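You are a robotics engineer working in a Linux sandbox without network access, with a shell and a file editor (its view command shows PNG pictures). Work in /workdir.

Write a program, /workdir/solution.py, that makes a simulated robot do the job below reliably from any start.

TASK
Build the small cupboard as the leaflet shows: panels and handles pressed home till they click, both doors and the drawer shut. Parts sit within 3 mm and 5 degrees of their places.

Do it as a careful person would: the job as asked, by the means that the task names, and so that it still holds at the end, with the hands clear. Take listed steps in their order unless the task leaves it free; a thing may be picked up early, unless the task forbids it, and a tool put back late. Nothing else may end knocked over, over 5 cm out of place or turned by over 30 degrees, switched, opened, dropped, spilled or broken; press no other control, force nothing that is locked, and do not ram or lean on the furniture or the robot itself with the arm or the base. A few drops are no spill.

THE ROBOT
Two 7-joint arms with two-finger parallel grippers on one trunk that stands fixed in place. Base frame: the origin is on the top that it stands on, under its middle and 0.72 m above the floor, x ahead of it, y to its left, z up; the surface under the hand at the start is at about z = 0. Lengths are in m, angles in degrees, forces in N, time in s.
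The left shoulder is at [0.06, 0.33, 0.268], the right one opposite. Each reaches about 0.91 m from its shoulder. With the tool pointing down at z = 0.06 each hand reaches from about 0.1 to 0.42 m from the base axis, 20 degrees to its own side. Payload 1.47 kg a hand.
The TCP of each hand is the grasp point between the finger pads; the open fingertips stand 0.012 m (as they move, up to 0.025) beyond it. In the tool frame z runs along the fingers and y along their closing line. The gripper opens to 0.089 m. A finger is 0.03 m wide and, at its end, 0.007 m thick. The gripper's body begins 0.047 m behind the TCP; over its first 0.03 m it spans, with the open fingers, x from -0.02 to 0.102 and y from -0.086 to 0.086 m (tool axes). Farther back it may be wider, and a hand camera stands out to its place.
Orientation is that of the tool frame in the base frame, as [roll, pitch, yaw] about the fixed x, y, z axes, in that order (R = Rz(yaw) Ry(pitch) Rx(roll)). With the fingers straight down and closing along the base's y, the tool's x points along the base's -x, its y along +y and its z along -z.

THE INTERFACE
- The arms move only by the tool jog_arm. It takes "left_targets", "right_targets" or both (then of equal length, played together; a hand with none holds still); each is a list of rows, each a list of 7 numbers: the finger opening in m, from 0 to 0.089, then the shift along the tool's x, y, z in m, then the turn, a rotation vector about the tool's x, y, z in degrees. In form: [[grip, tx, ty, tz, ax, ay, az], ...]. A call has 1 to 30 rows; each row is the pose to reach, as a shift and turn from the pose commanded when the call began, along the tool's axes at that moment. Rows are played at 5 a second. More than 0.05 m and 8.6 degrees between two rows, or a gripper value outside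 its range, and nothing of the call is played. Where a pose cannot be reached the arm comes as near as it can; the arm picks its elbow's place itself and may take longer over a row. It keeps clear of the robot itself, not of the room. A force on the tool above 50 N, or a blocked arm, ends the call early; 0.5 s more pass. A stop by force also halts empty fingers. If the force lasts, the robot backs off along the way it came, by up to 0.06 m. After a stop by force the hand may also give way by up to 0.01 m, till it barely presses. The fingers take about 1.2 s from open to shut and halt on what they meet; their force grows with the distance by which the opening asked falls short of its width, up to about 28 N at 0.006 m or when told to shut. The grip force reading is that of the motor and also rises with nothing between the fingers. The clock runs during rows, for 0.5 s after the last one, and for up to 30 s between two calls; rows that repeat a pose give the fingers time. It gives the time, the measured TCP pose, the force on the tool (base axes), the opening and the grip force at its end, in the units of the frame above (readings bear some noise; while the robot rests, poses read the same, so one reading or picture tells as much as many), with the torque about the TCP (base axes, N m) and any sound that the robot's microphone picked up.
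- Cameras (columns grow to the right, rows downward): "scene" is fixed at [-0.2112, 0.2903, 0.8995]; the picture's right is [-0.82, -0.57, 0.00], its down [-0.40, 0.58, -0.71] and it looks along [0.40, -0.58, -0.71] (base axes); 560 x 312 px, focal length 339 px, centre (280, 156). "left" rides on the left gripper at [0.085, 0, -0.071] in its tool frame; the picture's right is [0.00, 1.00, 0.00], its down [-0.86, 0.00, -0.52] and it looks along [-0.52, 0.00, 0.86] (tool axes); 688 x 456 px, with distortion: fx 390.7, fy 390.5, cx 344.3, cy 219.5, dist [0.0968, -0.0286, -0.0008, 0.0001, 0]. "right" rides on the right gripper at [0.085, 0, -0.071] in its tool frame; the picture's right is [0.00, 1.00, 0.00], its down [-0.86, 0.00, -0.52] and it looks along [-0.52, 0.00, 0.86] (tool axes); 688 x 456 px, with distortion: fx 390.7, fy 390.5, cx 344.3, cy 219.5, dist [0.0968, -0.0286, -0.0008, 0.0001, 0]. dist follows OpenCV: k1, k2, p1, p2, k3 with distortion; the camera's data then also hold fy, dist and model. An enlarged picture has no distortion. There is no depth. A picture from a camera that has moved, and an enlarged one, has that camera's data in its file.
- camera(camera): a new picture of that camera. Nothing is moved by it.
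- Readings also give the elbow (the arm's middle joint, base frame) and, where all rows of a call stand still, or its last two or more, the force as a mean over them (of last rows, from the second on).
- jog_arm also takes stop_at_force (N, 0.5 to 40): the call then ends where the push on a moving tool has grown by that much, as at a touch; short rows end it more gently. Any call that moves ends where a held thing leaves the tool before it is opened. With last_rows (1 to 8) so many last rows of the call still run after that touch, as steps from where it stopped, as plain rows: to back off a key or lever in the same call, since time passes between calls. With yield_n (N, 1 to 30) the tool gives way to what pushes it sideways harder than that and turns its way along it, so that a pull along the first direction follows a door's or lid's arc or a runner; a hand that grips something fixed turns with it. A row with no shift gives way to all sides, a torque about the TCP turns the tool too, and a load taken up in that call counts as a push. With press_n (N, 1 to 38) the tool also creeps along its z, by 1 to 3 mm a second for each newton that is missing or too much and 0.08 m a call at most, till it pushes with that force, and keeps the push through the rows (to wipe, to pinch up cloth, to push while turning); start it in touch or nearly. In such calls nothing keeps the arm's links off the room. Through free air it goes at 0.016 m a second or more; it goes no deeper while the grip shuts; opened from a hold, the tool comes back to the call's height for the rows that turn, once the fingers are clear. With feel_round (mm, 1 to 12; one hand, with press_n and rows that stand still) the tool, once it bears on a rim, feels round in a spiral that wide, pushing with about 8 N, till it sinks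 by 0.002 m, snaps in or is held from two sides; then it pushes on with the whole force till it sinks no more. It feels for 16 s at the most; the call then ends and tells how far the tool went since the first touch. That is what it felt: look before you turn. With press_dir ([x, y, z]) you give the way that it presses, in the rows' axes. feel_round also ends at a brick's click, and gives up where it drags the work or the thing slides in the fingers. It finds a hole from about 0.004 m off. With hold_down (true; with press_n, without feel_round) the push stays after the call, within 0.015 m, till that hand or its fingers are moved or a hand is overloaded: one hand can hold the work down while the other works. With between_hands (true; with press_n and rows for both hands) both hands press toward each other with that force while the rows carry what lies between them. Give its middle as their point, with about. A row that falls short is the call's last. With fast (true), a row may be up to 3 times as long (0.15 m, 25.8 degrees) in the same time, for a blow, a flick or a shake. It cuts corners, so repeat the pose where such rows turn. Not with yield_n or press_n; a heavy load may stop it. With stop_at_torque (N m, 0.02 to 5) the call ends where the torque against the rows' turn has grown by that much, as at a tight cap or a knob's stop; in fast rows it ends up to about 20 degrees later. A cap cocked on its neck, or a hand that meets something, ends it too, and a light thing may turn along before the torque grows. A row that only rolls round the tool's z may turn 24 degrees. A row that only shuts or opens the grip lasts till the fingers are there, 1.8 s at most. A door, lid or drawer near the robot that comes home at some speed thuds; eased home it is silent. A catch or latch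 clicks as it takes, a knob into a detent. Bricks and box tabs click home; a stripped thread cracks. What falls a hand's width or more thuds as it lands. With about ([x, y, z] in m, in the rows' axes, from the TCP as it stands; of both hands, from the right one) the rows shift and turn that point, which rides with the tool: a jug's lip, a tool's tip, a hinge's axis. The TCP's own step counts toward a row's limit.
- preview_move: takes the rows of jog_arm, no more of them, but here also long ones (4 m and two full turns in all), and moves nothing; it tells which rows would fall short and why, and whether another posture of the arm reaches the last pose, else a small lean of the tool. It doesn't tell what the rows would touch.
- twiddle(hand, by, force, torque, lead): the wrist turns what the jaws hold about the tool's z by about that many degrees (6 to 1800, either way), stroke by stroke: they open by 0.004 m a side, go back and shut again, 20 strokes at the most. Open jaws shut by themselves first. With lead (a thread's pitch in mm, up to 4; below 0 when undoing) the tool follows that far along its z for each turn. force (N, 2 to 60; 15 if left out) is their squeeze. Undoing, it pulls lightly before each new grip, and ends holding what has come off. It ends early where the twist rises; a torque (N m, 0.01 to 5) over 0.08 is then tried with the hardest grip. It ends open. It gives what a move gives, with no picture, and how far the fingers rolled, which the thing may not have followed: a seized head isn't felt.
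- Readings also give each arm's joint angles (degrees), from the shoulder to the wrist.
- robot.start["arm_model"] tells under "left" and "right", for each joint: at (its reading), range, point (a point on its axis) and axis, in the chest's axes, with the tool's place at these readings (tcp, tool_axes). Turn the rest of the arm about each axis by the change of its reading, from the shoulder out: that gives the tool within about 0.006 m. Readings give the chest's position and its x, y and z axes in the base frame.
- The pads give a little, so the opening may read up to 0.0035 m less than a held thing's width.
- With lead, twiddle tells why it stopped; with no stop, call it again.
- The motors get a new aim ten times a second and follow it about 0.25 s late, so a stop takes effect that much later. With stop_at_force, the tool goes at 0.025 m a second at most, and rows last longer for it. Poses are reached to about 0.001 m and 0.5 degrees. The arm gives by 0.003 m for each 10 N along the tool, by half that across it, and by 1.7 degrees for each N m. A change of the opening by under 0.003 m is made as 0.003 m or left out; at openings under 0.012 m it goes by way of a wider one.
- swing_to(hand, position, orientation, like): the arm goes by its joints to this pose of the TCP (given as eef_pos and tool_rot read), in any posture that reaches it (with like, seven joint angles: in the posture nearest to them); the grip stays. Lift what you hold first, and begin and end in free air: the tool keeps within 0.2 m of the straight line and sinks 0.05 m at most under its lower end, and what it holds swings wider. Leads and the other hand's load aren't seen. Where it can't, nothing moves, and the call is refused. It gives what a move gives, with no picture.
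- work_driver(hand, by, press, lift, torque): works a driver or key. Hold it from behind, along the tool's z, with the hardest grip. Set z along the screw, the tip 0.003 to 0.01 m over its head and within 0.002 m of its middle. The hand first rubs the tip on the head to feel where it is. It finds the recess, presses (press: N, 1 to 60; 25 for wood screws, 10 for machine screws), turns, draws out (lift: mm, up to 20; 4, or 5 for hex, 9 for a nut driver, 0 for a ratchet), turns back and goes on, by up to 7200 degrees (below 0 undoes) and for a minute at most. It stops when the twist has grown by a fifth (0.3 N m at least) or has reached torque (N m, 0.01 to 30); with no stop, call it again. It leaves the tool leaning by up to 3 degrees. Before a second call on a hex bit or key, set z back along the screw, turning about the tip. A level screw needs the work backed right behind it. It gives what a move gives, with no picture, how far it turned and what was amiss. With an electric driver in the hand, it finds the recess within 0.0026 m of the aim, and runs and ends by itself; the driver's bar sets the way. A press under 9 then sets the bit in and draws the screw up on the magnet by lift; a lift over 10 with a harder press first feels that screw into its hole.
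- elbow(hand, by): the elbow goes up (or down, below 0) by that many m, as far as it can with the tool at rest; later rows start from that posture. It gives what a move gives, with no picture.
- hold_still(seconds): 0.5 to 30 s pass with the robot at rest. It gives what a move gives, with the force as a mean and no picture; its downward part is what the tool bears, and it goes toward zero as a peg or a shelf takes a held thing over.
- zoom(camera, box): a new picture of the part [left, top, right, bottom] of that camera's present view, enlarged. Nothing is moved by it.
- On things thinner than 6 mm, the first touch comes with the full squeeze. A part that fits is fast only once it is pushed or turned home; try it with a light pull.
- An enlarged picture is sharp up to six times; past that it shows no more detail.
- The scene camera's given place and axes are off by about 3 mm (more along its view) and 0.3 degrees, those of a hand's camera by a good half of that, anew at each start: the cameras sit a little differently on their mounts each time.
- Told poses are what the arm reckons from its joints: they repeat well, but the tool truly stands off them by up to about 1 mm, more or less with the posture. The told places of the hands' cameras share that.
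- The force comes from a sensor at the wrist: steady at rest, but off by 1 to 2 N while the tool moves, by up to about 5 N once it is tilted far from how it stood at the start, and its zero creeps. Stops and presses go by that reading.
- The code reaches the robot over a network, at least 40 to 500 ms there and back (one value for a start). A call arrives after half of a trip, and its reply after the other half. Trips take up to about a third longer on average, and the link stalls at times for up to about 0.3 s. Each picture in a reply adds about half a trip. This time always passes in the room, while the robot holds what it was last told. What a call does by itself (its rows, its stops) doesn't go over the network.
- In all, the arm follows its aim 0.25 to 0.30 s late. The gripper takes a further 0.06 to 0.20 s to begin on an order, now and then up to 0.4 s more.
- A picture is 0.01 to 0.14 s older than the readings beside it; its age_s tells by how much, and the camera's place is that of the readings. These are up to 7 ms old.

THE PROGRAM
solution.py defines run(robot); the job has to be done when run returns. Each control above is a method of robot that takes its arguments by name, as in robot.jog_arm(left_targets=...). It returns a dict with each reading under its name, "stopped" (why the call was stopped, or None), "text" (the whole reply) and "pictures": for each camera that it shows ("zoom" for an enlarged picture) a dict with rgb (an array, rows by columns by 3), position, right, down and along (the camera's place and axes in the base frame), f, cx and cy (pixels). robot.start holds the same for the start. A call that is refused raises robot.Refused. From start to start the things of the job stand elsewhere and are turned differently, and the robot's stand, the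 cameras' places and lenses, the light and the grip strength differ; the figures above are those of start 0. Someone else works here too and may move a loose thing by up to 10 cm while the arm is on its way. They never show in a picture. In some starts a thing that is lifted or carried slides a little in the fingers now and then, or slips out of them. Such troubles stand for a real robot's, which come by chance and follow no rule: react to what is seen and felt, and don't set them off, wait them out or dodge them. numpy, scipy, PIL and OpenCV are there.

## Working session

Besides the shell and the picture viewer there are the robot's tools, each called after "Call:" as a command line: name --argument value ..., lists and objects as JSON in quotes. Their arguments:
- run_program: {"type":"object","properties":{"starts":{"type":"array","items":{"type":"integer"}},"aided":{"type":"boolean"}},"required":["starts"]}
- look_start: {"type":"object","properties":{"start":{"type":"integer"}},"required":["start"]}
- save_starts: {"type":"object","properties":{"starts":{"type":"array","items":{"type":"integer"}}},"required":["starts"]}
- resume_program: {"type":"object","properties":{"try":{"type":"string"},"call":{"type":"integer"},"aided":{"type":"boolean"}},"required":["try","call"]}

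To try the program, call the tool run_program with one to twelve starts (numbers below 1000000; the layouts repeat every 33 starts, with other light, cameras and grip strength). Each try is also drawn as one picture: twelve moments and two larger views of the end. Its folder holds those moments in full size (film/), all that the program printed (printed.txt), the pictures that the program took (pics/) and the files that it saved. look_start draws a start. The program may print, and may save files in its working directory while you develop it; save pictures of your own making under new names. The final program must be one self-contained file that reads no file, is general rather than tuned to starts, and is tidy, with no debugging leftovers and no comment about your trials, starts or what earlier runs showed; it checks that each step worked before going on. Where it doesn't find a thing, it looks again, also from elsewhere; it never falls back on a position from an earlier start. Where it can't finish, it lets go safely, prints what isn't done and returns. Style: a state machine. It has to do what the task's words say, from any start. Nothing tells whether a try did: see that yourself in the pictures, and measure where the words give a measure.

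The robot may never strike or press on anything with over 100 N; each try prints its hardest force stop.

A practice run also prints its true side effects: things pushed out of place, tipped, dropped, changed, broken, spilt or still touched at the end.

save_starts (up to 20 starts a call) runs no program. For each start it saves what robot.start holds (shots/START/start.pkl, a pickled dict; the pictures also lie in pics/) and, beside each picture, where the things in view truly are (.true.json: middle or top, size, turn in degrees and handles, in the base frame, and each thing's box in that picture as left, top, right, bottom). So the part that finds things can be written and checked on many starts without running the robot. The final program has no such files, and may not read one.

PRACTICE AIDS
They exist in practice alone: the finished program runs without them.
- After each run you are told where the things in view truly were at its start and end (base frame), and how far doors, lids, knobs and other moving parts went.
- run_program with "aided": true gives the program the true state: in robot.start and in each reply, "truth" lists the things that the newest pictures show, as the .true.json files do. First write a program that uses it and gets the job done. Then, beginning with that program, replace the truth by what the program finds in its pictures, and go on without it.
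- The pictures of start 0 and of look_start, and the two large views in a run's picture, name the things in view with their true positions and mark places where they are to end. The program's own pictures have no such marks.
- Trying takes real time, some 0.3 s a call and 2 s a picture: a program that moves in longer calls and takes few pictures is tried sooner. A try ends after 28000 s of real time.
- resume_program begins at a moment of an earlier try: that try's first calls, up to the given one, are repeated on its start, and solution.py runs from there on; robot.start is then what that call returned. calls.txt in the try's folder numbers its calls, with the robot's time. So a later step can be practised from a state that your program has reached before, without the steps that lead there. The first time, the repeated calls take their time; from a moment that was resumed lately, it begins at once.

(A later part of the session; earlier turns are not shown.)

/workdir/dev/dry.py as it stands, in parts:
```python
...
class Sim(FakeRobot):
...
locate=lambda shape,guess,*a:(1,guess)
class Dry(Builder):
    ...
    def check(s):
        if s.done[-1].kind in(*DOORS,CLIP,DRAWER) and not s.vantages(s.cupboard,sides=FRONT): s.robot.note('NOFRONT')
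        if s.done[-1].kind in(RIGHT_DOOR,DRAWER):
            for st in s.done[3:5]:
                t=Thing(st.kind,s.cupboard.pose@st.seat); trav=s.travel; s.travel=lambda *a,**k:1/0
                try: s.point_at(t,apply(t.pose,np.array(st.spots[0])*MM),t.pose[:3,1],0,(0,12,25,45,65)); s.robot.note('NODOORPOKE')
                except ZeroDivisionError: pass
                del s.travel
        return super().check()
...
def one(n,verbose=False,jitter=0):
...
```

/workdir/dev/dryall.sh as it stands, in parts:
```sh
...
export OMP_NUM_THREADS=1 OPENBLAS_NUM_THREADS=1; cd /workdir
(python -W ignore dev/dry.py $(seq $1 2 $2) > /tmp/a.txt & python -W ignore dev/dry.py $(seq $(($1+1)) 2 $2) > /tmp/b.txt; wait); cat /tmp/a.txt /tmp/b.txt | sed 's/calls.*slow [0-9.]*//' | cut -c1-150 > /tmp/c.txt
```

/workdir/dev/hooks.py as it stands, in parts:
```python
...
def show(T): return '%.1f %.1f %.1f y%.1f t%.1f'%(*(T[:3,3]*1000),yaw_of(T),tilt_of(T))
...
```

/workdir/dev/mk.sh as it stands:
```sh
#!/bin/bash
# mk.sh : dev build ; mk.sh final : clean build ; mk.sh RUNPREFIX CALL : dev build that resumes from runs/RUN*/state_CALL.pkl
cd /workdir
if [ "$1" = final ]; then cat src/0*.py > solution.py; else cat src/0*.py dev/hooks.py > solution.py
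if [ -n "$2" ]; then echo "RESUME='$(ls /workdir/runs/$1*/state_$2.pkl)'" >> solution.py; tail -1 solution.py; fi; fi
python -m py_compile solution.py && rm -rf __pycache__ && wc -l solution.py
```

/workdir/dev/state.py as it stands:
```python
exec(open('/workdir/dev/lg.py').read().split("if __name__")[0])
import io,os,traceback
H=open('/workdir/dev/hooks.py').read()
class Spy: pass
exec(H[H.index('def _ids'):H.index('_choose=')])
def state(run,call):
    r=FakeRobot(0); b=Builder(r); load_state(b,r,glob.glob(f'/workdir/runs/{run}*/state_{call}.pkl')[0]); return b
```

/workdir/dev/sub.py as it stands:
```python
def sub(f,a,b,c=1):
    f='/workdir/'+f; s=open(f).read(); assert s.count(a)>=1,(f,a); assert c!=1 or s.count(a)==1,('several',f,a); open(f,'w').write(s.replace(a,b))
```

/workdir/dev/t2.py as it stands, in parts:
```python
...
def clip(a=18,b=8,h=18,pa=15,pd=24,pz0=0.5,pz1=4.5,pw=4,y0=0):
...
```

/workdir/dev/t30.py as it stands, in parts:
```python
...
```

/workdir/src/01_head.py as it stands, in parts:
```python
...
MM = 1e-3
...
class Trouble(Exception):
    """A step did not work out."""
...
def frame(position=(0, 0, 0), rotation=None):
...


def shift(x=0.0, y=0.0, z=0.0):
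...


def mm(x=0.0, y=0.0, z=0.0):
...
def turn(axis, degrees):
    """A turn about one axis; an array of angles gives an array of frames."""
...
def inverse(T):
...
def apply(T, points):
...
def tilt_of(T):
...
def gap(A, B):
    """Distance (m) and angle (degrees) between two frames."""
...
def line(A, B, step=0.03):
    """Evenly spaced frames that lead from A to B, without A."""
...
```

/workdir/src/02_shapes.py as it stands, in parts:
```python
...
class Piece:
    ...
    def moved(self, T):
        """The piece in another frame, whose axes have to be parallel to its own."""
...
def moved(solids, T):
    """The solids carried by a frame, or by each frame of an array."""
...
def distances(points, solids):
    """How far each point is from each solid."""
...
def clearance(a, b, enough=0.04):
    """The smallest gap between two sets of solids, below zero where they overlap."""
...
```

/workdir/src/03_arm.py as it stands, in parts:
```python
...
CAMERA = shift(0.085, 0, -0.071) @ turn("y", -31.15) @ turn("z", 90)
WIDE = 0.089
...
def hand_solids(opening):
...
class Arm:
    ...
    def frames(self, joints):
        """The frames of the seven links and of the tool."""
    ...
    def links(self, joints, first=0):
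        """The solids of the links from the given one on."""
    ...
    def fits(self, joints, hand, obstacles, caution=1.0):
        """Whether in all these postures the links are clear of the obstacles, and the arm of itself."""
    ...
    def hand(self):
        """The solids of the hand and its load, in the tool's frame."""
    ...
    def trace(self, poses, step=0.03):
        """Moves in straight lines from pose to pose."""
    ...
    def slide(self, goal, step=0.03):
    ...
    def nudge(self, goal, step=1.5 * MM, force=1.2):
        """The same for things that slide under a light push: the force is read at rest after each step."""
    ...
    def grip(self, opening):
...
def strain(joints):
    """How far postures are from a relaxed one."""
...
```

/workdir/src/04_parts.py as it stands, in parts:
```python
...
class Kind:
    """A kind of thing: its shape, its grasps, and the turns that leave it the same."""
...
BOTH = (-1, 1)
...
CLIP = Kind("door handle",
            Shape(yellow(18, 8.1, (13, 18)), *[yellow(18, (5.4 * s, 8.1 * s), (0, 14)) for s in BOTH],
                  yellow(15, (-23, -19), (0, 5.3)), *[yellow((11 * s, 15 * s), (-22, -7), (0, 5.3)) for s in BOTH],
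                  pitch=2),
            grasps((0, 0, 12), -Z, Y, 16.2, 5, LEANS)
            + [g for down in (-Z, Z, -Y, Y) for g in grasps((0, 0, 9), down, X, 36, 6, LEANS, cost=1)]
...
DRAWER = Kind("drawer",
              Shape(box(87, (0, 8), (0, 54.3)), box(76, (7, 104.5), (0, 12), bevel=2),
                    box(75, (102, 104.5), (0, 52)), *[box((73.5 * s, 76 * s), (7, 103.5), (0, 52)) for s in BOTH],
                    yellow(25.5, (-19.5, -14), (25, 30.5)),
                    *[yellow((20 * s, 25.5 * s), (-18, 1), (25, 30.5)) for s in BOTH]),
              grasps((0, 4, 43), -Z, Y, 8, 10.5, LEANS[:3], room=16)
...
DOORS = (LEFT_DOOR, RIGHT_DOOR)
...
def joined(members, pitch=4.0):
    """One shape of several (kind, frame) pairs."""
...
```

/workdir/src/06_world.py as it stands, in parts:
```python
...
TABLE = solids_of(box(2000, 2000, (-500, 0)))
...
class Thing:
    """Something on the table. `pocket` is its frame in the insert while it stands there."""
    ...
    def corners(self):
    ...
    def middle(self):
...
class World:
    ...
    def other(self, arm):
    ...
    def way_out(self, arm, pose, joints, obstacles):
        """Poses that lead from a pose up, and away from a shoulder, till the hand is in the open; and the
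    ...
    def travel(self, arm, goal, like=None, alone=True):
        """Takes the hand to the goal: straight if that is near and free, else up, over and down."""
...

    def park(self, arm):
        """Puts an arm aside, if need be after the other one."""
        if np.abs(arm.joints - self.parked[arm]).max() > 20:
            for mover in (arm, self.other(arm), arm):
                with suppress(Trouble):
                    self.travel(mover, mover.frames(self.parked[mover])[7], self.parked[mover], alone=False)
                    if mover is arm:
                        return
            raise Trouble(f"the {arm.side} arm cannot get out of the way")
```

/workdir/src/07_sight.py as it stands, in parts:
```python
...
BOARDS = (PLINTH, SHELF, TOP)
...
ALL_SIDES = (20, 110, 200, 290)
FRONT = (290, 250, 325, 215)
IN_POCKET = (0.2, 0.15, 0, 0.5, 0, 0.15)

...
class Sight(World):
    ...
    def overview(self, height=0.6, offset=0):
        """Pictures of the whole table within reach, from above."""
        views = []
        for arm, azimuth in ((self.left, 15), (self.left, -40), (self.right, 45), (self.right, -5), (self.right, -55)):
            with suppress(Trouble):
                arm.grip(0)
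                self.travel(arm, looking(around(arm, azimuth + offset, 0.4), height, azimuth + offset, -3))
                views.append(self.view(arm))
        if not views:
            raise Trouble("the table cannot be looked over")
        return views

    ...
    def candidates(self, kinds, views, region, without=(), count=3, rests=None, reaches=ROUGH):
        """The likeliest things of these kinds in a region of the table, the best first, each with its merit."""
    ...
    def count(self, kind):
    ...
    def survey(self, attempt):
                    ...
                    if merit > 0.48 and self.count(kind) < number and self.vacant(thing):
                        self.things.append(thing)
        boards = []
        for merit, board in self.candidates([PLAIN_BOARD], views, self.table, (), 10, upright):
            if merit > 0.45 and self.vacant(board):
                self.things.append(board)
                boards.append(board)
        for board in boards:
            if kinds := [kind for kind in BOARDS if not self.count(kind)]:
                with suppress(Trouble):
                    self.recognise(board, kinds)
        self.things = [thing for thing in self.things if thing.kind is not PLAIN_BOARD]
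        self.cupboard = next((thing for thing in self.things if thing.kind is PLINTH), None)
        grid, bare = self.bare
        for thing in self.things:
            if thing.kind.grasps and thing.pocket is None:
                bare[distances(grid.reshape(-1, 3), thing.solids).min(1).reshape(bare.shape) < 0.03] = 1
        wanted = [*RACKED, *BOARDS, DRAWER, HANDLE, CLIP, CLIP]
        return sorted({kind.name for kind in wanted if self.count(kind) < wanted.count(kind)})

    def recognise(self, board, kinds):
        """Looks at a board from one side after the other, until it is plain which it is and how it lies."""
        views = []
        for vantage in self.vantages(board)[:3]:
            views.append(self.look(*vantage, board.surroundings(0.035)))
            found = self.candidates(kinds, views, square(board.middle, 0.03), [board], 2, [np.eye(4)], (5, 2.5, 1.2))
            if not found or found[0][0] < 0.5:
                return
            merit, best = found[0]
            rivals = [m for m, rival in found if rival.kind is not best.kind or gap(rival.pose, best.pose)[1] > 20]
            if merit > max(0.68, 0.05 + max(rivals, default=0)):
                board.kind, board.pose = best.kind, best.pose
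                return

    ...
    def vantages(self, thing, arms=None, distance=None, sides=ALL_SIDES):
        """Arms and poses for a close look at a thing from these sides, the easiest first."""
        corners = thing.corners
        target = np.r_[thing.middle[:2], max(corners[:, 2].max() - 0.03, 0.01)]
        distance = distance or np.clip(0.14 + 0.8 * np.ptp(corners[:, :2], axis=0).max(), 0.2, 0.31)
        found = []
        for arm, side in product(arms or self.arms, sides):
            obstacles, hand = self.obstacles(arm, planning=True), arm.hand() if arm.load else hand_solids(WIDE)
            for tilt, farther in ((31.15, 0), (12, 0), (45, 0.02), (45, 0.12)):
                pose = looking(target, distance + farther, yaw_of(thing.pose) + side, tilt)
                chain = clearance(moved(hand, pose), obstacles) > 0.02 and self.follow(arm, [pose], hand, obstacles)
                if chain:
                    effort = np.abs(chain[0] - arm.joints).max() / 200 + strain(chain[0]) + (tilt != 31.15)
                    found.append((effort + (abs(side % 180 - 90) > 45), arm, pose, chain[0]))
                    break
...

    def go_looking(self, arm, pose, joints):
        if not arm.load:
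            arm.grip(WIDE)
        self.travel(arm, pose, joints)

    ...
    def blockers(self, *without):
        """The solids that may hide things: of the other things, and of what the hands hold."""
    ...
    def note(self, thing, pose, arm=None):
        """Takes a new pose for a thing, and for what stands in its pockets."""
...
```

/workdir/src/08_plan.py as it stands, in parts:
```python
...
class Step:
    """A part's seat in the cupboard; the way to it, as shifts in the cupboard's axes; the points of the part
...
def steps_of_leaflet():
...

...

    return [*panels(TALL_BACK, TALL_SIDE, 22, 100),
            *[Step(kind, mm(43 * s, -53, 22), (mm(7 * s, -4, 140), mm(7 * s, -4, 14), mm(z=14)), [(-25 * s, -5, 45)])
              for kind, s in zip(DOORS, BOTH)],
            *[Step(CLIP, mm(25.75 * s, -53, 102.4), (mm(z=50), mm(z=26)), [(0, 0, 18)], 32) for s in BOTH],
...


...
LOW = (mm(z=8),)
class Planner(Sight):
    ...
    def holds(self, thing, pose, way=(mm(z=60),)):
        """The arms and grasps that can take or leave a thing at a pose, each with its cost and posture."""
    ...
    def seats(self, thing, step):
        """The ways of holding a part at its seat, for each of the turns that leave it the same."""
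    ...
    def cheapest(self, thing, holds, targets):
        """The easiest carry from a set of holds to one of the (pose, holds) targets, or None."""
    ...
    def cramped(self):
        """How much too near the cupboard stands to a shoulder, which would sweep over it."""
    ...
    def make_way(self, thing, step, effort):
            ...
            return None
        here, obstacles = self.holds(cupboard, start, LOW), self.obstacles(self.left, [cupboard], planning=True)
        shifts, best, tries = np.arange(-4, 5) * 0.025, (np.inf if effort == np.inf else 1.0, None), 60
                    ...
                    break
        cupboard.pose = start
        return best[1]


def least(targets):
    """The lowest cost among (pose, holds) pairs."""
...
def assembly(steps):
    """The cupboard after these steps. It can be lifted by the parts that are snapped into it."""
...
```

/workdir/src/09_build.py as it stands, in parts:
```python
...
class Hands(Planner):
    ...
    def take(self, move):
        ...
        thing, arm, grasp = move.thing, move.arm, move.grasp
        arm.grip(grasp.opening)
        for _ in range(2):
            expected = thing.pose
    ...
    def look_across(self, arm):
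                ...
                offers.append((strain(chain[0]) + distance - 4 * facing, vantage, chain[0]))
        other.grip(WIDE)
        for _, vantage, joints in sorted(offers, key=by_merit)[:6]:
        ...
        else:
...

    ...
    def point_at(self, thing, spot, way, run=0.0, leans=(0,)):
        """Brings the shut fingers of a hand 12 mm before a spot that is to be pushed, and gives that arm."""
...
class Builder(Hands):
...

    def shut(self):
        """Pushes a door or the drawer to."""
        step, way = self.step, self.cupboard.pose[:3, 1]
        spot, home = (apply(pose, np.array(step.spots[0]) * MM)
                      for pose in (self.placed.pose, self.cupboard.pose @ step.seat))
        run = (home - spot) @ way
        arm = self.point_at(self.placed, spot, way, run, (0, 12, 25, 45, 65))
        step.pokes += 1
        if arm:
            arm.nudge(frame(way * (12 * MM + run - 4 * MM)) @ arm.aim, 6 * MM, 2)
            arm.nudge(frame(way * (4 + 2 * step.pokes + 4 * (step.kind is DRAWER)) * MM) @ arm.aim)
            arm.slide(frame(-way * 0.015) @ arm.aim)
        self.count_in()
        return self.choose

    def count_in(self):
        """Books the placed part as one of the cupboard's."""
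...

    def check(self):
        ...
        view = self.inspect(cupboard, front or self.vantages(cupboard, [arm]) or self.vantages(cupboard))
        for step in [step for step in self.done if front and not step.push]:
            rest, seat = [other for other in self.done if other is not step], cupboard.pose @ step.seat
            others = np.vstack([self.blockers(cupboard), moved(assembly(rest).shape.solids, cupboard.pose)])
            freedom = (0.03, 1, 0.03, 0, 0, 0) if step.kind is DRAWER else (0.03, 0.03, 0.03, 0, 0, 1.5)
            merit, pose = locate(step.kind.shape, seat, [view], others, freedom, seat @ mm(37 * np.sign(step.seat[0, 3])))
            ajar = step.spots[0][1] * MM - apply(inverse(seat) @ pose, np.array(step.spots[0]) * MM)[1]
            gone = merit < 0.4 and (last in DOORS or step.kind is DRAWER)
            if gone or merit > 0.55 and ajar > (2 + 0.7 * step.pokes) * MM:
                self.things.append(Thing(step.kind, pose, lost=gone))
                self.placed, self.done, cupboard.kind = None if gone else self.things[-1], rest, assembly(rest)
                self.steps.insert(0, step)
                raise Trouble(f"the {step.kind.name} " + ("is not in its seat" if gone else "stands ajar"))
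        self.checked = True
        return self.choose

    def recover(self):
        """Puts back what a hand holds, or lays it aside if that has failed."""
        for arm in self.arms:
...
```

```bash
cd /workdir; cat > /tmp/e.py <<'E'
exec(open('/workdir/dev/sub.py').read())
sub('src/06_world.py','''    def park(self, arm):''','''    def spread(self, arm, opening):
        """Sets the empty fingers, after backing out of a spot that is too tight for that."""
        obstacles = self.obstacles(arm)
        if abs(opening - arm.opening) > MM and clearance(moved(hand_solids(opening), arm.aim), obstacles) < 0.012:
            arm.trace(self.way_out(arm, arm.aim, arm.joints, obstacles)[0])
        arm.grip(opening)

    def park(self, arm):''')
sub('src/07_sight.py','''                arm.grip(0)
''','''                self.spread(arm, 0)
''')
sub('src/07_sight.py','''            arm.grip(WIDE)
''','''            self.spread(arm, WIDE)
''')
sub('src/09_build.py','''        arm.grip(grasp.opening)
        for _ in range(2):''','''        self.spread(arm, grasp.opening)
        for _ in range(2):''')
sub('src/09_build.py','other.grip(WIDE)','self.spread(other, WIDE)')
sub('src/09_build.py','''        arm.grip(0)
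        self.travel(arm, start, joints)''','''        self.spread(arm, 0)
        self.travel(arm, start, joints)''')
sub('src/07_sight.py','''            if kinds := [kind for kind in BOARDS if not self.count(kind)]:
                with suppress(Trouble):
                    self.recognise(board, kinds)
''','''            if not all(map(self.count, BOARDS)):
                with suppress(Trouble):
                    self.recognise(board)
''')
sub('src/07_sight.py','def recognise(self, board, kinds):','def recognise(self, board):')
sub('src/07_sight.py','found = self.candidates(kinds, views, square','found = self.candidates(BOARDS, views, square')
sub('src/07_sight.py','''            if merit > max(0.68, 0.05 + max(rivals, default=0)):
''','''            if merit > max(0.85 - 0.05 * len(views), 0.06 + max(rivals, default=0)) and not self.count(best.kind):
''')
sub('src/07_sight.py','''        target = np.r_[thing.middle[:2], max(corners[:, 2].max() - 0.03, 0.01)]
        distance = distance or np.clip(0.14 + 0.8 * np.ptp(corners[:, :2], axis=0).max(), 0.2, 0.31)
''','''        target, slants = np.r_[thing.middle[:2], max(corners[:, 2].max() - 0.03, 0.01)], FROM_ABOVE
        if sides is FRONT and target[2] > 0.15:
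            target, slants = thing.middle, FROM_ASIDE
        distance = distance or np.clip(0.14 + 0.8 * np.ptp(corners[:, :2], axis=0).max(), 0.2, 0.31)
''')
sub('src/07_sight.py','''            for tilt, farther in ((31.15, 0), (12, 0), (45, 0.02), (45, 0.12)):
''','''            for tilt, farther in slants:
''')
sub('src/07_sight.py','strain(chain[0]) + (tilt != 31.15)','strain(chain[0]) + (tilt != slants[0][0])')
sub('src/07_sight.py','''FRONT = (290, 250, 325, 215)
''','''FRONT = (290, 250, 320, 220)
FROM_ABOVE = ((31.15, 0), (12, 0), (45, 0.02), (45, 0.12))
FROM_ASIDE = ((55, 0.03), (55, 0.12), (45, 0.04), (45, 0.14), (35, 0.1))
''')
sub('src/08_plan.py','''Step(kind, mm(43 * s, -53, 22), (mm(7 * s, -4, 140), mm(7 * s, -4, 14), mm(z=14)), [(-25 * s, -5, 45)])
              for kind, s in zip(DOORS, BOTH)],''','''Step(kind, mm(43 * s, -53, 22), (mm(7 * s, -4, 140), mm(7 * s, -4, 14), mm(z=14)),
                   [(-25 * s, -5, 45), (-25 * s, -23, 80)]) for kind, s in zip(DOORS, BOTH)],''')
s=open('/workdir/src/09_build.py').read()
a=s.index('    def shut(self):'); b=s.index('    def count_in')
s=s[:a]+'''    def shut(self):
        """Pushes a door or the drawer to."""
        step, part, way = self.step, self.placed, self.cupboard.pose[:3, 1]
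        step.pokes += 1
        for spot in np.array(step.spots) * MM:
            run = apply(self.cupboard.pose @ step.seat - part.pose, spot) @ way
            solid = distances(spot[None], part.kind.shape.solids).min() < 2 * MM
            if arm := solid and self.point_at(part, apply(part.pose, spot), way, run, (0, 12, 25, 45, 65)):
                arm.nudge(frame(way * (12 * MM + run - 4 * MM)) @ arm.aim, 6 * MM, 2)
                arm.nudge(frame(way * (4 + 2 * step.pokes + 4 * (step.kind is DRAWER)) * MM) @ arm.aim)
                arm.slide(frame(-way * 0.015) @ arm.aim, 2 * MM)
                break
        self.count_in()
        return self.choose

'''+s[b:]
a=s.index('        for step in [step for step in self.done if front'); b=s.index('        self.checked = True')
s=s[:a]+'''        for step in [step for step in self.done if front and not step.push]:
            group = [step] + [other for other in self.done if other.kind is CLIP and gap(other.seat, step.seat)[0] < 0.09
                              and step.kind in DOORS]
            kind = Kind(step.kind.name, joined([(each.kind, inverse(step.seat) @ each.seat) for each in group], 3))
            rest, seat = assembly([other for other in self.done if other not in group]), cupboard.pose @ step.seat
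            others = np.vstack([self.blockers(cupboard), moved(rest.shape.solids, cupboard.pose)])
            freedom = (0.03, 1, 0.03, 0, 0, 0) if step.kind is DRAWER else (0.03, 0.03, 0.03, 0, 0, 1.5)
            merit, pose = locate(kind.shape, seat, [view], others, freedom, seat @ mm(37 * np.sign(step.seat[0, 3])))
            ajar = step.spots[0][1] * MM - apply(inverse(seat) @ pose, np.array(step.spots[0]) * MM)[1]
            gone = merit < 0.4 and len(group) == 1
            if gone or merit > 0.55 and ajar > (2 + 0.7 * step.pokes) * MM:
                self.things.append(Thing(step.kind if gone else kind, pose, lost=gone))
                self.placed, cupboard.kind = None if gone else self.things[-1], rest
                self.done.remove(step)
                self.steps.insert(0, step)
                raise Trouble(f"the {step.kind.name} " + ("is not in its seat" if gone else "stands ajar"))
'''+s[b:]
open('/workdir/src/09_build.py','w').write(s)
sub('dev/dry.py','''                t=Thing(st.kind,s.cupboard.pose@st.seat); trav=s.travel; s.travel=lambda *a,**k:1/0
                try: s.point_at(t,apply(t.pose,np.array(st.spots[0])*MM),t.pose[:3,1],0,(0,12,25,45,65)); s.robot.note('NODOORPOKE')
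                except ZeroDivisionError: pass
                del s.travel''','''                g=[st]+[o for o in s.done if o.kind is CLIP and gap(o.seat,st.seat)[0]<.09]
                t=Thing(Kind('d',joined([(m.kind,inverse(st.seat)@m.seat) for m in g])),s.cupboard.pose@st.seat); s.spread=lambda *a,**k:1/0; full=s.cupboard.kind; s.cupboard.kind=assembly([o for o in s.done if o not in g])
                try:
                    for sp in st.spots[:len(g)]: s.point_at(t,apply(t.pose,np.array(sp)*MM),t.pose[:3,1],0,(0,12,25,45,65))
                    s.robot.note('NODOORPOKE')
                except ZeroDivisionError: pass
                del s.spread; s.cupboard.kind=full
        if s.done[-1].kind is DRAWER:
            v=s.vantages(s.cupboard,[s.move.arm],sides=FRONT) or s.vantages(s.cupboard,sides=FRONT)
            if v: c=inverse(s.cupboard.pose)@v[0][1]@CAMERA; s.out+='F%d(%.0f,%.0f)'%(len(v),180-tilt_of(c),np.degrees(np.arctan2(c[0,3],-c[1,3])))''')
E
python /tmp/e.py; time dev/dryall.sh 0 32; cat /tmp/c.txt
```

```text
 0 R R L R R R R R R R R R R>R R F4(55,19)| left 0  cpu 29
 2 L L L L L R R10 L L R L L L>L R>L F4(55,-19)| left 0  cpu 36
 4 L L L L L R R R L L L L L>L R F2(45,19)| left 0  cpu 25
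 6 R R R R R R R R R R R R R>R R F4(55,19)| left 0  cpu 22
 8 L L L L L L R R R R L R R>R R F4(55,-19)| left 0  cpu 33 
      LINKS in fetch>take>settle>slide>trace door handle 
      LINKS in fetch>take>feel door handle 
      LINKS in fetch>take>grip door handle 
      LINKS in fetch>take>slide>trace door handle
10 L Lcup(56,0)>R R R R R R R10 R R R R R>R R F4(55,19)| left 0  cpu 36
12 L L L L L R18 ? ? R R R R R>R R F4(55,-19)| left 0  cpu 25
14 L L L L L R R L R R L L R10>L R F3(55,-19)| left 0  cpu 34
16 L Lcup(90,0)>R R L L R R R R R R R R>R R F4(55,19)| left 0  cpu 52
18 L L Lcup(25,0)>R R R R R R R R R R R>R Rcup(25,20)>R F4(55,-19)| left 0  cpu 30
20 L L R R R R R R R R R R R>R R F4(55,19)| left 0  cpu 25
22 L L L L L R ? R L R L L L>L Lcup(50,0)>R F2(45,-19)| left 0  cpu 29 
      NODOORPOKE
24 L L L L L L10>L R L L L L L R>L R F4(55,19)| left 0  cpu 33
26 L L L L L L R L R R L8 L R10>L R F1(55,-49)| left 0  cpu 32
28 R R R R R R R10 L R R R10 R R>R R F4(55,19)| left 0  cpu 28
30 L L L L R ? ? R L L18 L L L>L Lcup(0,20)>R10 F1(55,19)| left 0  cpu 29
32 L L L L L L R L L L L L L>L R F4(55,-19)| left 0  cpu 28
 1 R L L R R R R R R R R R R>R R F4(55,19)| left 0  cpu 34
 3 R Rcup(50,90)>L R R R R R R R L R R R>R Rcup(25,20)>R F4(55,-19)| left 0  cpu 35 
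      SHORT in lay_over>put_down>slide>trace tall side 
      SHORT in lay_over>put_down>feel tall side 
      SHORT in lay_over>put_down>let_go>grip tall side 
      SHORT in lay_over>put_down>let_go>slide>trace tall side
 5 L L L L L R10>R R R R R L R R>R R F4(45,-19)| left 0  cpu 43
 7 L L L L L R R L L R L L R>L R F4(55,19)| left 0  cpu 36
 9 L Lcup(50,0)>L R R R R R R10 R R R R R>R R F4(55,19)| left 0  cpu 32
11 R R R R R R10 R R R R R R R>R R F4(55,-19)| left 0  cpu 28
13 L L L L L L10 R10>L L L R L L R10>L R10 F4(55,-19)| left 0  cpu 50
15 R R R R R R10 R R R R R R R>R R F4(55,19)| left 0  cpu 26
17 L L R R R R R L L L R R R>R R F4(55,-19)| left 0  cpu 29
19 L L Lcup(25,0)>L L R R R R R R R R R>R Rcup(35,20)>R F4(55,-19)| left 0  cpu 30 
      NODOORPOKE in  door handle
21 R R L L L R ? R R R L L L10>L R F4(55,19)| left 0  cpu 31
23 L R R R R R R R R R R R R>R Rcup(25,0)>R F4(55,19)| left 0  cpu 31
25 L L L L L R R R L L L L L>L R F2(45,19)| left 0  cpu 26
27 L R R R R R R R R R R R R>R R F4(55,19)| left 0  cpu 28
29 L Lcup(50,0)>R R R R R R R R R R8 R R>R R F4(55,-19)| left 0  cpu 36 
      CAL2 in measure tall back
31 L L L L L L ? L L L L L L>L L F4(55,19)| left 0  cpu 29
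real	8m48.481s
user	16m39.013s
sys	0m3.481s
```

```bash
cd /workdir; cat > /tmp/e.py <<'E'
exec(open('/workdir/dev/sub.py').read())
s=open('/workdir/src/08_plan.py').read()
a=s.index('        here, obstacles = self.holds(cupboard, start, LOW)'); b=s.index('        cupboard.pose = start')
s=s[:a]+'''        obstacles, shifts = self.obstacles(self.left, [cupboard], planning=True), np.arange(-4, 5) * 0.025
        changes = sorted(product(shifts, shifts, (0, -20, 20, -45, 45, -90, 90)),
                         key=lambda change: np.hypot(*change[:2]) / 0.04 + abs(change[2]) / 30)
        best, tries = (np.inf if effort == np.inf else 1.0, None), 60
        for x, y, yaw in changes[1:] if self.holds(cupboard, start, LOW) else ():
            cupboard.pose = goal = shift(x, y) @ start @ turn("z", yaw)
            way = np.array([mm(z=10) @ T for T in line(start, goal, 0.01)])
            if 30 * self.cramped() + 0.2 > best[0] or clearance(moved(cupboard.kind.shape.solids, way), obstacles) < 5 * MM:
                continue
            bother, tries = least(self.seats(thing, step)) + 30 * self.cramped(), tries - 1
            if bother < best[0]:
                along, there = self.holds(cupboard, start, way[::-2] @ inverse(start)), self.holds(cupboard, goal, LOW)
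                best = (bother, move) if (move := self.cheapest(cupboard, along, [(goal, there)])) else best
            if best[0] < 1 or (tries < 0 and best[0] < np.inf):
                break
'''+s[b:]
open('/workdir/src/08_plan.py','w').write(s)
E
python /tmp/e.py; cat > /tmp/a.py <<'E'
import sys; sys.argv=['x']
exec(open('/workdir/dev/dry.py').read().split("if __name__=='__main__':\n    for n in")[0])
import builtins
_n=Sim.note
def note(s,x):
    if x=='LINKS':
        a=s.b.move.arm; q=s.q[a.side]; builtins.print(q.round(),s.b.move.taking.round(),clearance(a.links(q,1),s.b.obstacles(a,[s.b.move.thing]))*1000,[(t.kind.name,round(clearance(a.links(q,1),t.solids)*1000)) for t in s.b.things if clearance(a.links(q,1),t.solids)<.02], a.fits(q,a.hand(),TABLE,0),show(a.frames(q)[7]))
    _n(s,x)
Sim.note=note
one(8)
E
(python -W ignore /tmp/a.py &  python -W ignore dev/dry.py 3 16; wait) | cut -c1-220
```

```text
[-107.  -55.   74.  169.   67.   59.   21.] [-83. -23.  45. 173.  36.  28.  43.] 40.0 [] False 216.76 -512.26 49.84 yaw -116.00 tilt 179.99
[-110.  -52.   79.  169.   71.   55.   20.] [-83. -23.  45. 173.  36.  28.  43.] 40.0 [] False 216.73 -512.22 32.16 yaw -116.00 tilt 180.00
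[-110.  -52.   79.  169.   71.   55.   20.] [-83. -23.  45. 173.  36.  28.  43.] 40.0 [] False 216.73 -512.22 32.16 yaw -116.00 tilt 180.00
[-105.  -58.   69.  169.   63.   63.   23.] [-83. -23.  45. 173.  36.  28.  43.] 40.0 [] True 216.67 -512.18 67.11 yaw -116.00 tilt 180.00
 8 L L L L L L R R R R L R R>R R F4(55,-19)| left 0 calls 390 t855 views 52 vias 6 slow 0.1 cpu 32 
      LINKS in fetch>take>take>settle>slide>trace door handle 
      LINKS in fetch>take>take>feel door handle 
      LINKS in fetch>take>take>grip door handle 
      LINKS in fetch>take>take>slide>trace door handle
 3 R R10cup(50,90)>L R R R R R R R L R R R>R Rcup(25,20)>R F4(55,-19)| left 0 calls 444 t971 views 57 vias 12 slow 0.2 cpu 46
16 L Lcup(90,0)>R R L L R R R R R R R R>R R F4(55,19)| left 0 calls 397 t868 views 53 vias 3 slow 0.1 cpu 44
```

```bash
cd /workdir; dev/mk.sh
```

```text
2375 solution.py
```

Call:
run_program --starts '[102,107,115,121,129,145,137,118]' --aided true

```text
start 102: the program ran to its end; ended at 1125 s after 641 calls; force stops 0; side effects: none; picture: runs/028_start102/film.png
truly, at the start (base frame, m): small cupboard plinth middle [0.232, -0.326, 0.014], turned 163.0 degrees; left small pink door middle [0.228, -0.026, 0.065], turned -90.0 degrees; right small pink door middle [0.229, -0.15, 0.065], turned -90.0 degrees; small drawer middle [0.501, -0.671, 0.027], turned -19.0 degrees; tall back panel middle [0.338, -0.087, 0.066], turned -90.0 degrees; tall side panel middle [0.283, -0.026, 0.066], turned -180.0 degrees; tall side panel middle [0.284, -0.15, 0.066], turned -180.0 degrees; door handle middle [0.486, -0.454, 0.009], turned 118.0 degrees; door handle middle [0.323, -0.491, 0.009], turned -81.0 degrees; small cupboard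 shelf middle [0.101, -0.553, 0.015], turned -13.0 degrees; low back panel middle [0.173, -0.088, 0.044], turned -90.0 degrees; low side panel middle [0.118, -0.026, 0.044], turned -180.0 degrees; low side panel middle [0.119, -0.15, 0.044], turned -180.0 degrees; small cupboard top middle [0.464, -0.296, 0.016], turned 68.0 degrees; carrying handle middle [0.276, -0.718, 0.008], turned 39.0 degrees; packing insert middle [0.228, -0.088, 0.014], turned -90.0 degrees
truly, at the end (base frame, m): small cupboard plinth middle [0.232, -0.326, 0.014], turned 163.0 degrees; left small pink door middle [0.228, -0.025, 0.065], turned -90.0 degrees; right small pink door middle [0.227, -0.149, 0.065], turned -90.0 degrees; small drawer middle [0.501, -0.671, 0.027], turned -19.0 degrees; tall back panel middle [-0.028, -0.72, 0.005], turned -90.0 degrees; tall side panel middle [0.283, -0.025, 0.066], turned 180.0 degrees; tall side panel middle [0.282, -0.149, 0.066], turned 180.0 degrees; door handle middle [0.486, -0.454, 0.009], turned 118.0 degrees; door handle middle [0.323, -0.491, 0.009], turned -81.0 degrees; small cupboard shelf middle [0.101, -0.553, 0.015], turned -13.0 degrees; low back panel middle [0.173, -0.087, 0.044], turned -90.0 degrees; low side panel middle [0.118, -0.025, 0.044], turned 180.0 degrees; low side panel middle [0.117, -0.149, 0.044], turned 180.0 degrees; small cupboard top middle [0.464, -0.296, 0.016], turned 68.0 degrees; carrying handle middle [0.276, -0.718, 0.008], turned 39.0 degrees
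in 0 troubles 8 Not done: tall back, tall side, tall side, left door, right door, door handle, door handle calls 620 clock 1125 real 2118 cpu 58 views 56

start 107: the program ran to its end; ended at 376 s after 163 calls; force stops 0; side effects: none; picture: runs/028_start107/film.png
truly, at the start (base frame, m): small cupboard plinth middle [0.312, -0.056, 0.014], turned -30.0 degrees; left small pink door middle [0.31, 0.268, 0.065], turned -85.0 degrees; right small pink door middle [0.322, 0.144, 0.065], turned -85.0 degrees; small drawer middle [0.528, -0.548, 0.027], turned 164.0 degrees; tall back panel middle [0.425, 0.216, 0.066], turned -85.0 degrees; tall side panel middle [0.365, 0.273, 0.066], turned -175.0 degrees; tall side panel middle [0.376, 0.149, 0.066], turned -175.0 degrees; door handle middle [0.21, -0.509, 0.009], turned -116.0 degrees; small cupboard shelf middle [0.309, -0.291, 0.015], turned -100.0 degrees; low back panel middle [0.261, 0.201, 0.044], turned -85.0 degrees; low side panel middle [0.201, 0.257, 0.044], turned -175.0 degrees; low side panel middle [0.212, 0.134, 0.044], turned -175.0 degrees; small cupboard top middle [0.476, -0.287, 0.016], turned -80.0 degrees; carrying handle middle [0.043, -0.492, 0.008], turned 163.0 degrees; packing insert middle [0.316, 0.206, 0.014], turned -85.0 degrees; small cupboard leaflet middle [0.665, -0.091, 0.133], turned -91.0 degrees
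truly, at the end (base frame, m): small cupboard plinth middle [0.312, -0.056, 0.014], turned -30.0 degrees; left small pink door middle [0.31, 0.268, 0.065], turned -85.0 degrees; right small pink door middle [0.322, 0.144, 0.065], turned -85.0 degrees; small drawer middle [0.528, -0.548, 0.027], turned 164.0 degrees; tall back panel middle [0.425, 0.216, 0.066], turned -85.0 degrees; tall side panel middle [0.365, 0.273, 0.066], turned -175.0 degrees; tall side panel middle [0.376, 0.149, 0.066], turned -175.0 degrees; door handle middle [0.21, -0.509, 0.009], turned -116.0 degrees; small cupboard shelf middle [0.309, -0.291, 0.015], turned -100.0 degrees; low back panel middle [0.261, 0.201, 0.044], turned -85.0 degrees; low side panel middle [0.201, 0.257, 0.044], turned -175.0 degrees; low side panel middle [0.212, 0.134, 0.044], turned -175.0 degrees; small cupboard top middle [0.476, -0.287, 0.016], turned -80.0 degrees; carrying handle middle [0.043, -0.492, 0.008], turned 163.0 degrees
in 0 troubles 8 Not done: tall back, tall side, tall side, left door, right door, door handle, door handle calls 163 clock 376 real 637 cpu 98 views 43

start 115: the program ran to its end; ended at 1462 s after 732 calls; force stops 0; side effects: none; picture: runs/028_start115/film.png
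truly, at the start (base frame, m): small cupboard plinth middle [0.252, -0.286, 0.014], turned 3.0 degrees; left small pink door middle [0.244, 0.076, 0.065], turned -64.0 degrees; right small pink door middle [0.298, -0.035, 0.065], turned -64.0 degrees; small drawer middle [0.536, -0.692, 0.027], turned 136.0 degrees; tall back panel middle [0.37, 0.069, 0.066], turned -64.0 degrees; tall side panel middle [0.293, 0.1, 0.066], turned -154.0 degrees; tall side panel middle [0.348, -0.011, 0.066], turned -154.0 degrees; door handle middle [0.14, -0.703, 0.009], turned 173.0 degrees; door handle middle [0.355, -0.792, 0.009], turned -89.0 degrees; small cupboard shelf middle [0.224, -0.494, 0.015], turned -6.0 degrees; low back panel middle [0.222, -0.004, 0.044], turned -64.0 degrees; low side panel middle [0.145, 0.028, 0.044], turned -154.0 degrees; low side panel middle [0.2, -0.084, 0.044], turned -154.0 degrees; small cupboard top middle [0.467, -0.347, 0.016], turned 80.0 degrees; carrying handle middle [0.322, -0.689, 0.008], turned -51.0 degrees; packing insert middle [0.271, 0.02, 0.014], turned -64.0 degrees
truly, at the end (base frame, m): small cupboard plinth middle [0.302, -0.207, 0.014], turned 1.0 degrees; left small pink door middle [0.261, -0.261, 0.071], turned 2.0 degrees; right small pink door middle [0.347, -0.259, 0.071], turned 1.0 degrees; small drawer middle [0.302, -0.222, 0.17], turned 1.0 degrees; tall back panel middle [0.301, -0.155, 0.072], turned 1.0 degrees; tall side panel middle [0.384, -0.205, 0.072], turned -178.0 degrees; tall side panel middle [0.22, -0.209, 0.072], turned -178.0 degrees; door handle middle [0.33, -0.267, 0.112], turned 1.0 degrees; door handle middle [0.278, -0.268, 0.112], turned 2.0 degrees; small cupboard shelf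 middle [0.302, -0.207, 0.137], turned 1.0 degrees; low side panel middle [0.384, -0.205, 0.171], turned -179.0 degrees; low side panel middle [0.22, -0.209, 0.171], turned -178.0 degrees; small cupboard top middle [0.302, -0.207, 0.214], turned 1.0 degrees; carrying handle middle [0.302, -0.207, 0.243], turned 1.0 degrees
in 14 troubles 6 The cupboard is built. calls 732 clock 1462 real 2610 cpu 204 views 77

start 121: the program ran to its end; ended at 1050 s after 530 calls; force stops 0; side effects: none; picture: runs/028_start121/film.png
truly, at the start (base frame, m): small cupboard plinth middle [0.449, 0.076, 0.014], turned 91.0 degrees; left small pink door middle [0.289, 0.434, 0.065], turned -65.0 degrees; right small pink door middle [0.34, 0.321, 0.065], turned -65.0 degrees; small drawer middle [0.536, -0.379, 0.027], turned -127.0 degrees; tall back panel middle [0.415, 0.423, 0.066], turned -65.0 degrees; tall side panel middle [0.339, 0.457, 0.066], turned -155.0 degrees; tall side panel middle [0.39, 0.344, 0.066], turned -155.0 degrees; door handle middle [0.186, -0.43, 0.009], turned -24.0 degrees; door handle middle [0.373, -0.495, 0.009], turned -108.0 degrees; small cupboard shelf middle [0.241, -0.043, 0.015], turned -98.0 degrees; low back panel middle [0.265, 0.355, 0.044], turned -65.0 degrees; low side panel middle [0.189, 0.388, 0.044], turned -155.0 degrees; low side panel middle [0.24, 0.275, 0.044], turned -155.0 degrees; small cupboard top middle [0.413, -0.141, 0.016], turned 102.0 degrees; carrying handle middle [0.271, -0.353, 0.008], turned 168.0 degrees; packing insert middle [0.315, 0.378, 0.014], turned -65.0 degrees
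truly, at the end (base frame, m): small cupboard plinth middle [0.398, 0.079, 0.014], turned 91.0 degrees; left small pink door middle [0.451, 0.037, 0.071], turned 91.0 degrees; right small pink door middle [0.45, 0.123, 0.071], turned 91.0 degrees; small drawer middle [0.413, 0.078, 0.17], turned 91.0 degrees; tall back panel middle [0.346, 0.078, 0.072], turned -89.0 degrees; tall side panel middle [0.396, 0.161, 0.072], turned -89.0 degrees; tall side panel middle [0.399, -0.003, 0.072], turned -89.0 degrees; door handle middle [0.458, 0.106, 0.112], turned 91.0 degrees; door handle middle [0.458, 0.054, 0.112], turned 92.0 degrees; small cupboard shelf middle [0.398, 0.079, 0.137], turned 91.0 degrees; low back panel middle [0.346, 0.078, 0.171], turned -89.0 degrees; small cupboard top middle [0.398, 0.079, 0.214], turned 91.0 degrees; carrying handle middle [0.398, 0.079, 0.243], turned -89.0 degrees
in 14 troubles 0 The cupboard is built. calls 527 clock 1050 real 1847 cpu 80 views 54

start 129: the program ran to its end; ended at 625 s after 307 calls; force stops 0; side effects: none; picture: runs/028_start129/film.png
truly, at the start (base frame, m): small cupboard plinth middle [0.203, 0.089, 0.014], turned -146.0 degrees; left small pink door middle [0.307, 0.425, 0.065], turned -95.0 degrees; right small pink door middle [0.296, 0.302, 0.065], turned -95.0 degrees; small drawer middle [0.593, -0.266, 0.027], turned -66.0 degrees; tall back panel middle [0.411, 0.355, 0.066], turned -95.0 degrees; tall side panel middle [0.361, 0.421, 0.066], turned 175.0 degrees; tall side panel middle [0.351, 0.297, 0.066], turned 175.0 degrees; door handle middle [0.245, -0.319, 0.009], turned -143.0 degrees; door handle middle [0.092, -0.131, 0.009], turned 14.0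 degrees; small cupboard shelf middle [0.263, -0.125, 0.015], turned -90.0 degrees; low back panel middle [0.247, 0.368, 0.044], turned -95.0 degrees; low side panel middle [0.197, 0.434, 0.044], turned 175.0 degrees; low side panel middle [0.187, 0.311, 0.044], turned 175.0 degrees; small cupboard top middle [0.434, 0.107, 0.016], turned 166.0 degrees; carrying handle middle [0.357, -0.31, 0.008], turned 84.0 degrees; packing insert middle [0.301, 0.364, 0.014], turned -95.0 degrees
truly, at the end (base frame, m): small cupboard plinth middle [0.203, 0.088, 0.014], turned -146.0 degrees; left small pink door middle [0.209, 0.156, 0.071], turned -146.0 degrees; right small pink door middle [0.138, 0.108, 0.071], turned -146.0 degrees; small drawer middle [0.593, -0.266, 0.027], turned -66.0 degrees; tall back panel middle [0.232, 0.045, 0.072], turned 34.0 degrees; tall side panel middle [0.135, 0.042, 0.072], turned 34.0 degrees; tall side panel middle [0.271, 0.134, 0.072], turned -146.0 degrees; door handle middle [0.245, -0.319, 0.009], turned -143.0 degrees; door handle middle [0.19, 0.153, 0.112], turned -146.0 degrees; small cupboard shelf middle [0.263, -0.125, 0.015], turned -90.0 degrees; low back panel middle [0.247, 0.368, 0.044], turned -95.0 degrees; low side panel middle [0.187, 0.311, 0.044], turned 175.0 degrees; small cupboard top middle [0.434, 0.107, 0.016], turned 166.0 degrees; carrying handle middle [0.357, -0.31, 0.008], turned 84.0 degrees
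in 6 troubles 8 Not done: door handle, shelf, low back, low side, low side, top, carrying handle, drawer calls 307 clock 625 real 1059 cpu 48 views 38

start 145: the program ran to its end; ended at 1033 s after 548 calls; force stops 0; side effects: none; picture: runs/028_start145/film.png
truly, at the start (base frame, m): small cupboard plinth middle [0.244, 0.103, 0.014], turned -164.0 degrees; left small pink door middle [0.379, 0.435, 0.065], turned -95.0 degrees; right small pink door middle [0.368, 0.311, 0.065], turned -95.0 degrees; small drawer middle [0.472, -0.32, 0.027], turned -153.0 degrees; tall back panel middle [0.483, 0.363, 0.066], turned -95.0 degrees; tall side panel middle [0.434, 0.43, 0.066], turned 175.0 degrees; tall side panel middle [0.423, 0.306, 0.066], turned 175.0 degrees; door handle middle [0.146, -0.235, 0.009], turned -3.0 degrees; door handle middle [0.176, -0.292, 0.009], turned -73.0 degrees; small cupboard shelf middle [0.233, -0.108, 0.015], turned 159.0 degrees; low back panel middle [0.319, 0.378, 0.044], turned -95.0 degrees; low side panel middle [0.27, 0.445, 0.044], turned 175.0 degrees; low side panel middle [0.258, 0.321, 0.044], turned 175.0 degrees; small cupboard top middle [0.434, 0.044, 0.016], turned 93.0 degrees; carrying handle middle [0.194, -0.442, 0.008], turned 29.0 degrees; packing insert middle [0.374, 0.373, 0.014], turned -95.0 degrees
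truly, at the end (base frame, m): small cupboard plinth middle [0.245, 0.108, 0.014], turned -166.0 degrees; left small pink door middle [0.273, 0.17, 0.071], turned -166.0 degrees; right small pink door middle [0.19, 0.149, 0.071], turned -165.0 degrees; small drawer middle [0.241, 0.122, 0.17], turned -166.0 degrees; tall back panel middle [0.258, 0.057, 0.072], turned -166.0 degrees; tall side panel middle [0.166, 0.087, 0.072], turned 14.0 degrees; tall side panel middle [0.324, 0.128, 0.072], turned 14.0 degrees; door handle middle [0.255, 0.173, 0.112], turned -166.0 degrees; door handle middle [0.205, 0.16, 0.112], turned -166.0 degrees; small cupboard shelf middle [0.245, 0.108, 0.137], turned -166.0 degrees; low back panel middle [0.258, 0.057, 0.171], turned -166.0 degrees; low side panel middle [0.325, 0.128, 0.171], turned -166.0 degrees; small cupboard top middle [0.245, 0.108, 0.214], turned -166.0 degrees; carrying handle middle [0.245, 0.108, 0.243], turned -166.0 degrees
in 14 troubles 0 The cupboard is built. calls 546 clock 1033 real 1845 cpu 95 views 54

start 137: the program ran to its end; ended at 982 s after 439 calls; force stops 0; side effects: none; picture: runs/028_start137/film.png
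truly, at the start (base frame, m): small cupboard plinth middle [0.249, -0.073, 0.014], turned -69.0 degrees; left small pink door middle [0.293, 0.246, 0.065], turned -90.0 degrees; right small pink door middle [0.292, 0.122, 0.065], turned -90.0 degrees; small drawer middle [0.367, -0.533, 0.027], turned 114.0 degrees; tall back panel middle [0.402, 0.183, 0.066], turned -90.0 degrees; tall side panel middle [0.348, 0.246, 0.066], turned 180.0 degrees; tall side panel middle [0.347, 0.122, 0.066], turned 180.0 degrees; door handle middle [0.149, -0.227, 0.009], turned 21.0 degrees; door handle middle [0.199, -0.358, 0.009], turned 20.0 degrees; small cupboard shelf middle [0.438, -0.067, 0.015], turned -92.0 degrees; low back panel middle [0.237, 0.185, 0.044], turned -90.0 degrees; low side panel middle [0.183, 0.247, 0.044], turned 180.0 degrees; low side panel middle [0.182, 0.123, 0.044], turned 180.0 degrees; small cupboard top middle [0.408, -0.301, 0.016], turned -113.0 degrees; carrying handle middle [0.194, -0.506, 0.008], turned 74.0 degrees; small cupboard leaflet middle [0.669, 0.059, 0.133], turned -89.0 degrees
truly, at the end (base frame, m): small cupboard plinth middle [0.252, -0.07, 0.014], turned -69.0 degrees; left small pink door middle [0.187, -0.049, 0.071], turned -69.0 degrees; right small pink door middle [0.218, -0.129, 0.071], turned -69.0 degrees; small drawer middle [0.367, -0.533, 0.027], turned 114.0 degrees; tall back panel middle [0.301, -0.051, 0.072], turned -69.0 degrees; tall side panel middle [0.281, -0.147, 0.072], turned -69.0 degrees; tall side panel middle [0.223, 0.007, 0.072], turned -69.0 degrees; door handle middle [0.444, 0.41, 0.009], turned 145.0 degrees; door handle middle [0.186, -0.067, 0.112], turned -69.0 degrees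; small cupboard shelf middle [0.438, -0.067, 0.015], turned -92.0 degrees; low back panel middle [0.237, 0.185, 0.044], turned -90.0 degrees; low side panel middle [0.183, 0.247, 0.044], turned 180.0 degrees; low side panel middle [0.182, 0.123, 0.044], turned 180.0 degrees; small cupboard top middle [0.408, -0.301, 0.016], turned -113.0 degrees; carrying handle middle [0.194, -0.506, 0.008], turned 74.0 degrees
in 6 troubles 6 Not done: door handle, shelf, low back, low side, low side, top, carrying handle, drawer calls 436 clock 981 real 1701 cpu 92 views 49

start 118: the program ran to its end; ended at 747 s after 359 calls; force stops 0; side effects: none; picture: runs/028_start118/film.png
truly, at the start (base frame, m): small cupboard plinth middle [0.202, -0.194, 0.014], turned -68.0 degrees; right small pink door middle [0.284, 0.055, 0.065], turned -70.0 degrees; small drawer middle [0.472, -0.598, 0.027], turned -10.0 degrees; tall back panel middle [0.366, 0.15, 0.066], turned -70.0 degrees; tall side panel middle [0.335, 0.073, 0.066], turned -160.0 degrees; door handle middle [0.582, -0.44, 0.009], turned -152.0 degrees; door handle middle [0.496, -0.716, 0.009], turned 22.0 degrees; small cupboard shelf middle [0.194, -0.435, 0.015], turned -79.0 degrees; low back panel middle [0.211, 0.094, 0.044], turned -70.0 degrees; low side panel middle [0.138, 0.134, 0.044], turned -160.0 degrees; small cupboard top middle [0.416, -0.306, 0.016], turned -112.0 degrees; carrying handle middle [0.262, -0.635, 0.008], turned 138.0 degrees; small cupboard leaflet middle [0.667, -0.153, 0.133], turned -91.0 degrees; packing insert middle [0.263, 0.113, 0.014], turned -70.0 degrees
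truly, at the end (base frame, m): small cupboard plinth middle [0.229, -0.193, 0.014], turned -68.0 degrees; left small pink door middle [0.01, -0.189, 0.005], turned -19.0 degrees; small drawer middle [0.472, -0.598, 0.027], turned -10.0 degrees; tall back panel middle [0.277, -0.174, 0.072], turned -68.0 degrees; tall side panel middle [0.26, -0.269, 0.072], turned -68.0 degrees; tall side panel middle [0.198, -0.117, 0.072], turned 112.0 degrees; door handle middle [0.496, -0.716, 0.009], turned 22.0 degrees; small cupboard shelf middle [0.194, -0.435, 0.015], turned -79.0 degrees; low back panel middle [0.211, 0.095, 0.044], turned -70.0 degrees; low side panel middle [0.138, 0.135, 0.044], turned -160.0 degrees; low side panel middle [0.18, 0.018, 0.044], turned -160.0 degrees; small cupboard top middle [0.416, -0.306, 0.016], turned -112.0 degrees; carrying handle middle [0.262, -0.635, 0.008], turned 138.0 degrees
in 3 troubles 5 Not done: left door, right door, door handle, door handle, shelf, low back, low side, low  calls 358 clock 746 real 1191 cpu 103 views 52
```

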